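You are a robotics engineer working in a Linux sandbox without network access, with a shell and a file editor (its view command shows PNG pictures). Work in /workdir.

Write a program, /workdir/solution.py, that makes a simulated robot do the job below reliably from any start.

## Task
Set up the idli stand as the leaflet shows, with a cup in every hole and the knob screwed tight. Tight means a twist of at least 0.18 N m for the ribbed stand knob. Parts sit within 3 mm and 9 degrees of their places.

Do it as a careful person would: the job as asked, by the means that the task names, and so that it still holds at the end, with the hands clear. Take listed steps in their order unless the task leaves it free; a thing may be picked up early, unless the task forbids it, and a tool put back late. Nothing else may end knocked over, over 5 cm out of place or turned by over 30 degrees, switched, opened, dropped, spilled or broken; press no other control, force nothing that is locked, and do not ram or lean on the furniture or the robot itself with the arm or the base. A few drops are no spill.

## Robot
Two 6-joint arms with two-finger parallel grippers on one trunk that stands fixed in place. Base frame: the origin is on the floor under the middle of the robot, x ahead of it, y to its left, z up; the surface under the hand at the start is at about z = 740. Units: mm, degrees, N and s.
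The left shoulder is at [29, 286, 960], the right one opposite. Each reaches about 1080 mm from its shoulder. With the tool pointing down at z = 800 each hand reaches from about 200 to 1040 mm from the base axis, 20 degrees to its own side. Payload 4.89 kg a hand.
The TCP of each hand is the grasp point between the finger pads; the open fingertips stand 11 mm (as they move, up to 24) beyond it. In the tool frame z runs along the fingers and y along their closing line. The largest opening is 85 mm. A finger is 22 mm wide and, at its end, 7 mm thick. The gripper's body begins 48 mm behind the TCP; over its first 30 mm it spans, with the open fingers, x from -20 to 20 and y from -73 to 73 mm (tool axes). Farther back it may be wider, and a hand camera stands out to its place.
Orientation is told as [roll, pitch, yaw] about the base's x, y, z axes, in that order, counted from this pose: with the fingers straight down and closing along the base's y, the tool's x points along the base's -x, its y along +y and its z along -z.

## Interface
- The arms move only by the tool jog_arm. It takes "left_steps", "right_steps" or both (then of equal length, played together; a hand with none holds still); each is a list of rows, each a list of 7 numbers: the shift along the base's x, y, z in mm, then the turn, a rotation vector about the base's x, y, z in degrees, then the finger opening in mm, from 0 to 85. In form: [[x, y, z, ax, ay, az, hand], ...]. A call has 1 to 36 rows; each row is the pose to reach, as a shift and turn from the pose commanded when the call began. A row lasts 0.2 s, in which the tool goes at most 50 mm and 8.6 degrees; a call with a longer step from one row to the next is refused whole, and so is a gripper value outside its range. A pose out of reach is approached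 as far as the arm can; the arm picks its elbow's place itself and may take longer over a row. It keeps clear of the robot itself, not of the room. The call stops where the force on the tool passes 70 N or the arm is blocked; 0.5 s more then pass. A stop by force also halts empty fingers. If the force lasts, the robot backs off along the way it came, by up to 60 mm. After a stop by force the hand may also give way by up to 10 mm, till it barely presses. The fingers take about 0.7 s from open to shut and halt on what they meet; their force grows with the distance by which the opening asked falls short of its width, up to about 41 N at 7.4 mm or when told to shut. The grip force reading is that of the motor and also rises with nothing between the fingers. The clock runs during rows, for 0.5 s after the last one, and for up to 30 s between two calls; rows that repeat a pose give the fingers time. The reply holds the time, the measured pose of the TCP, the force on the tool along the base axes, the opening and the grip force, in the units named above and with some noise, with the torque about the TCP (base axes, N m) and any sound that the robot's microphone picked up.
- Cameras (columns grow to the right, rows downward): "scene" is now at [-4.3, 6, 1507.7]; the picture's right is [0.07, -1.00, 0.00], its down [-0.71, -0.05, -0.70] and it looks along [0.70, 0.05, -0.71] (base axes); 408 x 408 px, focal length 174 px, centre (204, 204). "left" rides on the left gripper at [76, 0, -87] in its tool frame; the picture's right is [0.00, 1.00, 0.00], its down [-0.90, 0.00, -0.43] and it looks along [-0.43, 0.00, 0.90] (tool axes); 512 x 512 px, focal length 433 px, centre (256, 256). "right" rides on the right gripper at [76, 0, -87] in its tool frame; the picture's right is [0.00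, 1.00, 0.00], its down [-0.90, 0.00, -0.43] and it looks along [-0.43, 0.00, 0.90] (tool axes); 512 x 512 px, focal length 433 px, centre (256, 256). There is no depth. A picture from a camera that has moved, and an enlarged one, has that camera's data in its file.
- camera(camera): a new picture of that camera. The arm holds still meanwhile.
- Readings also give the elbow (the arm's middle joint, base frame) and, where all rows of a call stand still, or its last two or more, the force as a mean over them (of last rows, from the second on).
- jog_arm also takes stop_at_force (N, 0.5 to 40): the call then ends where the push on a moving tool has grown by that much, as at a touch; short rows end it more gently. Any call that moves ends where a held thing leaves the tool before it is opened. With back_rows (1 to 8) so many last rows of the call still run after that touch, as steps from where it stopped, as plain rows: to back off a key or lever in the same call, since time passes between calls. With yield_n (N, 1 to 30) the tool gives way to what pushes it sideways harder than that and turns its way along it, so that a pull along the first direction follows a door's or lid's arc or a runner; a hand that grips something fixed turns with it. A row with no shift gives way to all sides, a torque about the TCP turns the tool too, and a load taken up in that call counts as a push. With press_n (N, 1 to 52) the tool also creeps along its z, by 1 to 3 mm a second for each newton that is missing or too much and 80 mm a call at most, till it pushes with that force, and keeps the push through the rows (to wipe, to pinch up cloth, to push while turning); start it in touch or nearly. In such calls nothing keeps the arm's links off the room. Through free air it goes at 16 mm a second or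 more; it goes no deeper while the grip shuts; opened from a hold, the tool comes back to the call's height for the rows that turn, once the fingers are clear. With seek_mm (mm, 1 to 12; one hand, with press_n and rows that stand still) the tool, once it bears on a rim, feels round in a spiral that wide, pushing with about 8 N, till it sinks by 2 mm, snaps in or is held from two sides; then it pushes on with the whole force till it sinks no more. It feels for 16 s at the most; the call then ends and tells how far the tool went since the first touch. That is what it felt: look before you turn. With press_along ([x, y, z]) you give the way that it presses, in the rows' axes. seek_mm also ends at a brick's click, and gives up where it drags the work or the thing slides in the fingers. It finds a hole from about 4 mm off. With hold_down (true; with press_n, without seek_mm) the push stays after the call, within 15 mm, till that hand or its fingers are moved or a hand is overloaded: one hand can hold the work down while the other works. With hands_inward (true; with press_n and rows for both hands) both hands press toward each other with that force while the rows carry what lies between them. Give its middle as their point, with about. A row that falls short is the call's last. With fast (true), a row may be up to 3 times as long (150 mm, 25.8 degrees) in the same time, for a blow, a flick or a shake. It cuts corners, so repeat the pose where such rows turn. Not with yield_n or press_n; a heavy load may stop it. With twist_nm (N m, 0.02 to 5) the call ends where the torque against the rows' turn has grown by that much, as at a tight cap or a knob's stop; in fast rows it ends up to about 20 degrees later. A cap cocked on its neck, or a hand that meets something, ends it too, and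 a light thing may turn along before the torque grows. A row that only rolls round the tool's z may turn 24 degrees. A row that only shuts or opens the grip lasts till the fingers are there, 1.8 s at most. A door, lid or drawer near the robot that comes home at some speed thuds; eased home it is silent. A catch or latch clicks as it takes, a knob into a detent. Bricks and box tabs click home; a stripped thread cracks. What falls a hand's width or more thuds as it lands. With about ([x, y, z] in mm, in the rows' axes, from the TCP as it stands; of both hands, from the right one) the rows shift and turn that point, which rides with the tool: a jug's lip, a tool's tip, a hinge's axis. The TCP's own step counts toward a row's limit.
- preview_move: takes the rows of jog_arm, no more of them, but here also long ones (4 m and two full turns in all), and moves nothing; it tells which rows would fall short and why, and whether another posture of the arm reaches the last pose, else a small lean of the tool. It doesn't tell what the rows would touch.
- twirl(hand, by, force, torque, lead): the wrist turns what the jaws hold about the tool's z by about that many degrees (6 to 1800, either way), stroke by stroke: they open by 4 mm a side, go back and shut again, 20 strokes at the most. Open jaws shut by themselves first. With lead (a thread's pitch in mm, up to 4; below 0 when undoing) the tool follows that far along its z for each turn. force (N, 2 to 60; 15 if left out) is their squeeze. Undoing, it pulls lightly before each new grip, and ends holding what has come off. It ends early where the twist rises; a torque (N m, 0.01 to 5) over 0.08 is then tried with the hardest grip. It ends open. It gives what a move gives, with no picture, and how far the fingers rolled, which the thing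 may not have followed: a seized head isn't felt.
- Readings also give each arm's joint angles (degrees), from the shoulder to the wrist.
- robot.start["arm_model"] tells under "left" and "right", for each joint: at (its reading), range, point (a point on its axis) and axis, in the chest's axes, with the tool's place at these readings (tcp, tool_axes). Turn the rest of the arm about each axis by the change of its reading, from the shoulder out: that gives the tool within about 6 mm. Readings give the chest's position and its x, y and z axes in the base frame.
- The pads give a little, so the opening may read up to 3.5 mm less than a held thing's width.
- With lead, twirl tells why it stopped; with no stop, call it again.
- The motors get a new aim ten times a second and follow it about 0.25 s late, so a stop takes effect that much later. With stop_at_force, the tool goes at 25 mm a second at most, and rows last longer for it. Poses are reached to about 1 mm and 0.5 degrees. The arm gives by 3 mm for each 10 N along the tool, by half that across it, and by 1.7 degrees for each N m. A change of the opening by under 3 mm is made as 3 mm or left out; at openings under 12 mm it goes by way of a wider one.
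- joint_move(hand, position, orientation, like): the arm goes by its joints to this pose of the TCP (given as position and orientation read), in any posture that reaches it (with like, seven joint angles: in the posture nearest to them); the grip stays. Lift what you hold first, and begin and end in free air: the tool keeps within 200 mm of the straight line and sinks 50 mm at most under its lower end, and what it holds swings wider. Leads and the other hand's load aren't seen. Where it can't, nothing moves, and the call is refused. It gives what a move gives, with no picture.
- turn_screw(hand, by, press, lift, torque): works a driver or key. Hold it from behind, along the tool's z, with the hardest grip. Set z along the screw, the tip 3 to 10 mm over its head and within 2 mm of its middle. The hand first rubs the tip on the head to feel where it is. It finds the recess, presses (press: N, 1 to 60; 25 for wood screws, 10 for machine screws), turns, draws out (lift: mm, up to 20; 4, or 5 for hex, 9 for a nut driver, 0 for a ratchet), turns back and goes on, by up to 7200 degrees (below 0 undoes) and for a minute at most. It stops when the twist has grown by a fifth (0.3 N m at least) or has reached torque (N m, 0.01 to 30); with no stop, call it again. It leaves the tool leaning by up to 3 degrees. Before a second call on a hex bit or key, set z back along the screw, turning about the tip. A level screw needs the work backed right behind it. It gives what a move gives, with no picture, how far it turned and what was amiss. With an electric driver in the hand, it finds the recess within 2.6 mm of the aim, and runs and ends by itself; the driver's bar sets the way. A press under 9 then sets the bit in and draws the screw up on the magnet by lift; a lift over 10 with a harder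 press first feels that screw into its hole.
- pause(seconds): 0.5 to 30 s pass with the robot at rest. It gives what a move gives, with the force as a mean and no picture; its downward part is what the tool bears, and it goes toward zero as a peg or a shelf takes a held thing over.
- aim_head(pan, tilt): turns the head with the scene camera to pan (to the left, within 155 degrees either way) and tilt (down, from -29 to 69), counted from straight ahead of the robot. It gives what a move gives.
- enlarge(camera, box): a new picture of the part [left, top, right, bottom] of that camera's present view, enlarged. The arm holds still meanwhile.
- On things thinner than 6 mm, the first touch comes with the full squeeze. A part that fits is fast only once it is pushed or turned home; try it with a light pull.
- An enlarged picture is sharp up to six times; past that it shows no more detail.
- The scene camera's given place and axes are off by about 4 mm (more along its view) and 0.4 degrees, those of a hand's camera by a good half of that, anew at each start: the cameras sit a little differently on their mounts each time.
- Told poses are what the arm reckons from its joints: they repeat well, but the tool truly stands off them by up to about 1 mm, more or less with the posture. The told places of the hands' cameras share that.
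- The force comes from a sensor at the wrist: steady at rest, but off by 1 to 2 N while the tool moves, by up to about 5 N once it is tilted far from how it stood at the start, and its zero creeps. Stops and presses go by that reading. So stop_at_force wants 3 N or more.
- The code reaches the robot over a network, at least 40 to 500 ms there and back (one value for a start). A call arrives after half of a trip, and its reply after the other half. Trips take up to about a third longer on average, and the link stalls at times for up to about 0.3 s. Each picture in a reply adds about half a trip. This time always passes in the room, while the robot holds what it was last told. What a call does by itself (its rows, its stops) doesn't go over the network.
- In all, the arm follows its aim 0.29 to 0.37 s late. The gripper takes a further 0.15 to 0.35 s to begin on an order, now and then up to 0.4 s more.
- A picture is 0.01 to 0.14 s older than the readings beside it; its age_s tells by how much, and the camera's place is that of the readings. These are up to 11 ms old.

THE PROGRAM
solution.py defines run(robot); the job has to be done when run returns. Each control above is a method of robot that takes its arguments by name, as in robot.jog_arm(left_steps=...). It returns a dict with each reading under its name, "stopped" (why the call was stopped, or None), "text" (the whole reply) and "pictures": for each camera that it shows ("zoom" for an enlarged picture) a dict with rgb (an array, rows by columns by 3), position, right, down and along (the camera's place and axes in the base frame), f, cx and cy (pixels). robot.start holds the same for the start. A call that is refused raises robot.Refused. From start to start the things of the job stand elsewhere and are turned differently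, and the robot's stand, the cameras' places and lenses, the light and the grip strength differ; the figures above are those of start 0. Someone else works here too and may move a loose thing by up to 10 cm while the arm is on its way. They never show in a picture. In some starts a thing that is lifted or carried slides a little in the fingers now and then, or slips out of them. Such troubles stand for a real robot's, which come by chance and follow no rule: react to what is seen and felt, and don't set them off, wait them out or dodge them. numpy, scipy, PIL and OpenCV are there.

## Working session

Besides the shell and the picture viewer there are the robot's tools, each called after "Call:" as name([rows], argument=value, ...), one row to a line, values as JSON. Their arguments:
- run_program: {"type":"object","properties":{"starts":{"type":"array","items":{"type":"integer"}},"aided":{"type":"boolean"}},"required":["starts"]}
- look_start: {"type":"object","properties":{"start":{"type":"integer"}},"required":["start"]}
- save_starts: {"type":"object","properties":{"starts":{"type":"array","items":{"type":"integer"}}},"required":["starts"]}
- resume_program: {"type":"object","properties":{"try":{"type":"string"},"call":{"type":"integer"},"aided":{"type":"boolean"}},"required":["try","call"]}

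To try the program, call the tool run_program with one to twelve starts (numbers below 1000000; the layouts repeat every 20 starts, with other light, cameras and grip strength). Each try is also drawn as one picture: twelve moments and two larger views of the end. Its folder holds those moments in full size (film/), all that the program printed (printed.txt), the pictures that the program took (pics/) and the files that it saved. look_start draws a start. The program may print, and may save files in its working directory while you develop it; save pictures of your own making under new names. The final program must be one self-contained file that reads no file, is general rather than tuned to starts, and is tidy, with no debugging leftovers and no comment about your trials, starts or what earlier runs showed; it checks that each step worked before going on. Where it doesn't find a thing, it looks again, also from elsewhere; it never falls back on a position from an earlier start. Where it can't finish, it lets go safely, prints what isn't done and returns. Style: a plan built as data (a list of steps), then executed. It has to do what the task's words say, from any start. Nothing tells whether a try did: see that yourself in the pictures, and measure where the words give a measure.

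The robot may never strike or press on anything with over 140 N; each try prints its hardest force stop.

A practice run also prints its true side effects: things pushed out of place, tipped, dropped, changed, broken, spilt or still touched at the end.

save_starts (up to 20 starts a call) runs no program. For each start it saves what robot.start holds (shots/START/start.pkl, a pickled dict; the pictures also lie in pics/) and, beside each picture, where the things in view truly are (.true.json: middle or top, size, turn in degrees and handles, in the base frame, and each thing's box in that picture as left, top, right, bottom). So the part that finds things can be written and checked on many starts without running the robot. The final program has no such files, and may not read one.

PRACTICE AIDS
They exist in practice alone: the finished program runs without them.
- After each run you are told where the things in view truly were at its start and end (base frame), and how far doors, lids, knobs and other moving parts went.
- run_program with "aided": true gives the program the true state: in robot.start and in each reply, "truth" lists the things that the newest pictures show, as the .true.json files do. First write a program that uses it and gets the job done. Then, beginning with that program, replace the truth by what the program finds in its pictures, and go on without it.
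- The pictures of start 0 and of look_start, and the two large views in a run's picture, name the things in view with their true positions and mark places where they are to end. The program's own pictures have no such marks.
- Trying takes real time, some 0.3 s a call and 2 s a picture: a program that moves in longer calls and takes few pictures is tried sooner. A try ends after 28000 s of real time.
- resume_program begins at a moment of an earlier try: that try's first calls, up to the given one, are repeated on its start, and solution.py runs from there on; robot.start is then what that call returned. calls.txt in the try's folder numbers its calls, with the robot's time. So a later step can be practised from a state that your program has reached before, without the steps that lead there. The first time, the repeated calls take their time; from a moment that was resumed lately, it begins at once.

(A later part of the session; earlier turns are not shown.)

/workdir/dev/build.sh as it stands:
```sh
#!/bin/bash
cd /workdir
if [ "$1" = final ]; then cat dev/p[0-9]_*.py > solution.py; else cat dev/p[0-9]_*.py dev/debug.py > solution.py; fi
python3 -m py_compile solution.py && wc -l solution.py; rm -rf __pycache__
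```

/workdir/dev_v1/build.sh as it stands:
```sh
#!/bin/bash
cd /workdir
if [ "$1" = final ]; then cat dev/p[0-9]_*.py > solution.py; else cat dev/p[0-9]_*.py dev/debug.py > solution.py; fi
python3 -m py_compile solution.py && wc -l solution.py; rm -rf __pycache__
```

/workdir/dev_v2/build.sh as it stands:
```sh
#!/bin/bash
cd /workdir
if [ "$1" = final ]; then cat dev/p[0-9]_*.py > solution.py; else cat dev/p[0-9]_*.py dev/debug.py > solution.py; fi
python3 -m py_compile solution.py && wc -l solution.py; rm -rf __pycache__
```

View /workdir/dev/views/final_113.png

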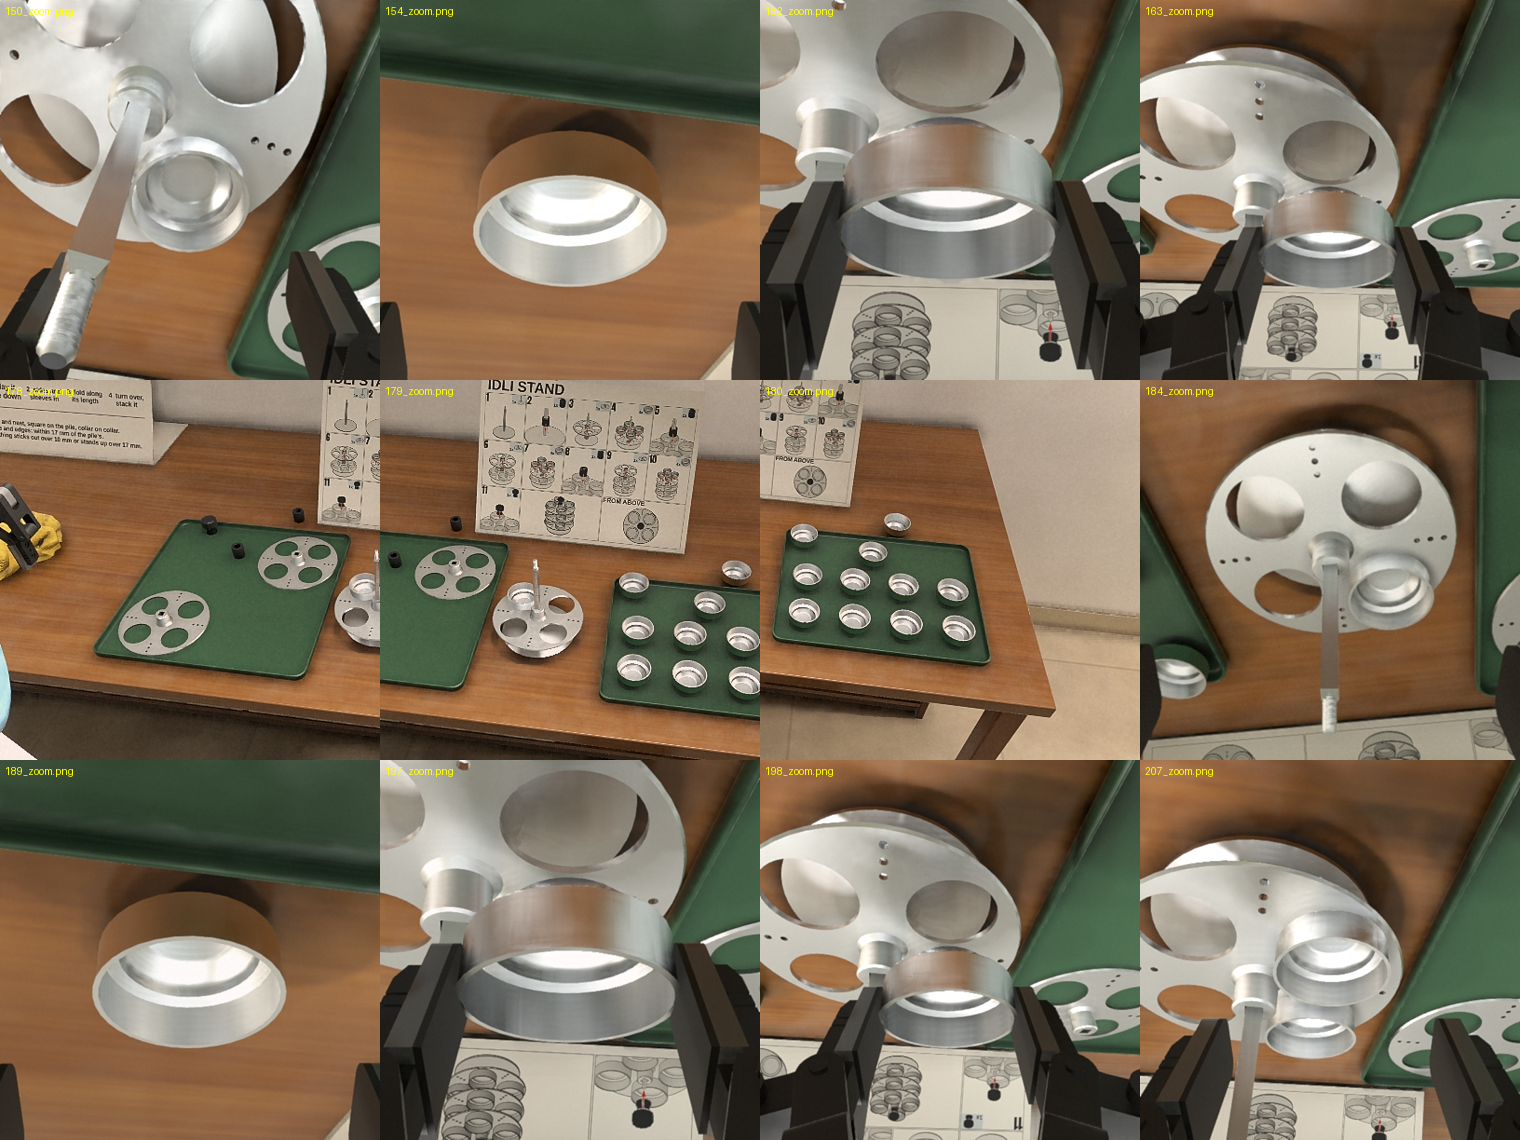

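```bash
cd /workdir && sed -n 135,180p runs/030_start113/calls.txt; cat runs/030_start113/pics/163_zoom.json | head -c 600; echo; cat runs/030_start113/pics/198_zoom.json | head -c 600
```

```text
135 327.0 s jog_arm
136 331.9 s jog_arm
137 337.4 s jog_arm
138 338.9 s jog_arm
139 340.5 s jog_arm
140 342.4 s jog_arm
141 344.4 s jog_arm
142 350.0 s jog_arm
143 351.3 s aim_head
144 351.6 s camera
145 352.1 s enlarge
146 352.7 s enlarge
147 353.2 s enlarge
148 360.7 s jog_arm
149 364.4 s jog_arm
150 370.0 s jog_arm
151 370.3 s enlarge
152 379.6 s jog_arm
153 384.2 s jog_arm
154 389.8 s jog_arm
155 390.1 s enlarge
156 392.1 s jog_arm
157 394.7 s jog_arm
158 397.2 s jog_arm
159 398.6 s jog_arm
160 402.8 s jog_arm
161 406.4 s jog_arm
162 406.8 s enlarge
163 408.6 s enlarge
164 410.3 s jog_arm
165 411.8 s jog_arm
166 416.6 s jog_arm
167 418.1 s jog_arm
168 420.2 s jog_arm
169 422.0 s jog_arm
170 423.5 s jog_arm
171 423.9 s enlarge
172 429.3 s jog_arm
173 433.7 s jog_arm
174 434.1 s enlarge
175 436.1 s jog_arm
176 438.6 s jog_arm
177 441.2 s jog_arm
178 442.6 s jog_arm
179 446.4 s jog_arm
180 447.5 s jog_arm
{"position": [538.7, 199.7, 884.4], "right": [-0.0529, 0.9986, -0.0014], "down": [0.596, 0.0327, 0.8024], "along": [0.8013, 0.0416, -0.5969], "f": 432.6, "cx": 256.0, "cy": 256.0, "age_s": 0.033}
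{"position": [535.1, 187.2, 886.8], "right": [-0.1296, 0.9916, -0.0022], "down": [0.5951, 0.0796, 0.7998], "along": [0.7932, 0.1023, -0.6003], "f": 432.6, "cx": 256.0, "cy": 256.0, "age_s": 0.029}
```

```bash
cd /workdir && sed -n 118,137p runs/030_start113/calls.txt; cat > solution.py <<'E'
def run(robot):
    print(robot.start["text"])
E
```

```text
118 284.7 s jog_arm
119 286.4 s jog_arm
120 288.0 s jog_arm
121 288.3 s enlarge
122 293.1 s jog_arm
123 298.5 s jog_arm
124 298.8 s enlarge
125 300.8 s jog_arm
126 303.4 s jog_arm
127 305.8 s jog_arm
128 307.1 s jog_arm
129 311.3 s jog_arm
130 314.9 s jog_arm
131 315.2 s enlarge
132 316.8 s enlarge
133 319.8 s jog_arm
134 321.3 s jog_arm
135 327.0 s jog_arm
136 331.9 s jog_arm
137 337.4 s jog_arm
```

Call:
resume_program(try="030_start113", call=135)

```text
start 113: the program ran to its end; ended at 327 s after 0 calls; force stops 0; side effects: id cup10 is still touched; picture: runs/031_start113/film.png
truly, at the start (base frame, mm): idli stand foot middle [681.0, 169.0, 821.0], turned -98.0 degrees; black spacer middle [785.0, 572.0, 756.0], turned -168.0 degrees; four-hole steamer plate middle [621.0, 535.0, 755.0], turned -90.0 degrees; idli cup middle [602.0, 2.0, 757.0], turned -90.0 degrees; idli cup middle [602.0, -84.0, 757.0], turned -90.0 degrees; idli cup middle [602.0, -170.0, 757.0], turned -90.0 degrees; idli cup middle [602.0, -256.0, 757.0], turned -90.0 degrees; black spacer middle [939.0, 388.0, 752.0], turned 92.0 degrees; four-hole steamer plate middle [621.0, 351.0, 755.0], turned -90.0 degrees; idli cup middle [688.0, 2.0, 757.0], turned -90.0 degrees; idli cup middle [688.0, -84.0, 757.0], turned -90.0 degrees; idli cup middle [688.0, -170.0, 757.0], turned -90.0 degrees; idli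 cup middle [688.0, -256.0, 757.0], turned -90.0 degrees; black spacer middle [808.0, 469.0, 756.0], turned -111.0 degrees; four-hole steamer plate middle [805.0, 351.0, 755.0], turned -90.0 degrees; idli cup middle [797.0, 16.0, 757.0], turned 160.0 degrees
truly, at the end (base frame, mm): idli stand foot middle [681.0, 169.0, 821.0], turned -98.0 degrees; black spacer middle [682.0, 169.0, 764.0], turned 161.0 degrees; four-hole steamer plate middle [621.0, 535.0, 755.0], turned -90.0 degrees; black spacer middle [939.0, 388.0, 752.0], turned 92.0 degrees; four-hole steamer plate middle [681.0, 169.0, 788.0], turned -96.0 degrees; black spacer middle [808.0, 469.0, 756.0], turned -110.0 degrees; four-hole steamer plate middle [805.0, 351.0, 755.0], turned -90.0 degrees; idli cup middle [797.0, 16.0, 757.0], turned 160.0 degrees; idli cup middle [765.0, -117.0, 757.0], turned -92.0 degrees; idli cup middle [648.0, 204.0, 788.0], turned 160.0 degrees; idli cup middle [717.0, 198.0, 783.0], turned 165.0 degrees; tier tray middle [713.0, 443.0, 747.0], turned -90.0 degrees; cup tray middle [688.0, -127.0, 747.0], turned -90.0 degrees; idli stand leaflet middle [1020.0, 134.0, 873.0], turned -91.0 degrees
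time_s: 327.0
left_position: [430.3, 560.1, 1061.1]
left_orientation: [-0.2, 0.1, 0.1]
left_force: [0.0, 0.4, -0.5]
left_moment: [-0.04, -0.01, 0.0]
left_width: 41.3
left_grip_force: 0.1
left_joint angles: [-40.5, -15.4, 0.0, 115.1, 99.5, 89.9, -40.4]
left_elbow: [-21.1, 341.1, 1369.9]
right_position: [634.3, 203.9, 805.5]
right_orientation: [-2.0, -48.4, 4.1]
right_force: [1.9, -3.4, 1.0]
right_moment: [0.35, -0.1, 0.37]
right_width: 51.8
right_grip_force: 38.1
right_joint angles: [47.1, 58.9, 0.0, 75.7, 172.8, 122.3, 32.4]
right_elbow: [303.0, -149.1, 1180.0]
right joints allow a turn about the tool's z of: [140.0, -200.0]
chest position: [0.1, -0.0, 960.0]
chest axes: [[1.0, 0.0, 0.0], [0.0, 1.0, 0.0], [0.0, 0.0, 1.0]]
head pan, tilt: [8.1, 45.1]
stopped in row 24 (right hand): the force on the tool changed by as much as was asked; the commanded pose now lies on the row's line, as far along as the tool got
```

```bash
cd /workdir && dev/build.sh final && cmp solution.py runs/030_start113/solution.py && cmp solution.py runs/030_start117/solution.py && echo "identical to the tested program"; tail -12 solution.py
```

```text
1587 solution.py
identical to the tested program
                print(f"giving up: {trouble}")


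def run(robot):
    plan = make_plan()
    job = Job(robot, plan)
    for index, step in enumerate(plan):
        if not job.perform(step):
            job.give_up()
            print("Not done: " + "; ".join(step.name for step in plan[index:]))
            return
    print("The idli stand is set up.")
```

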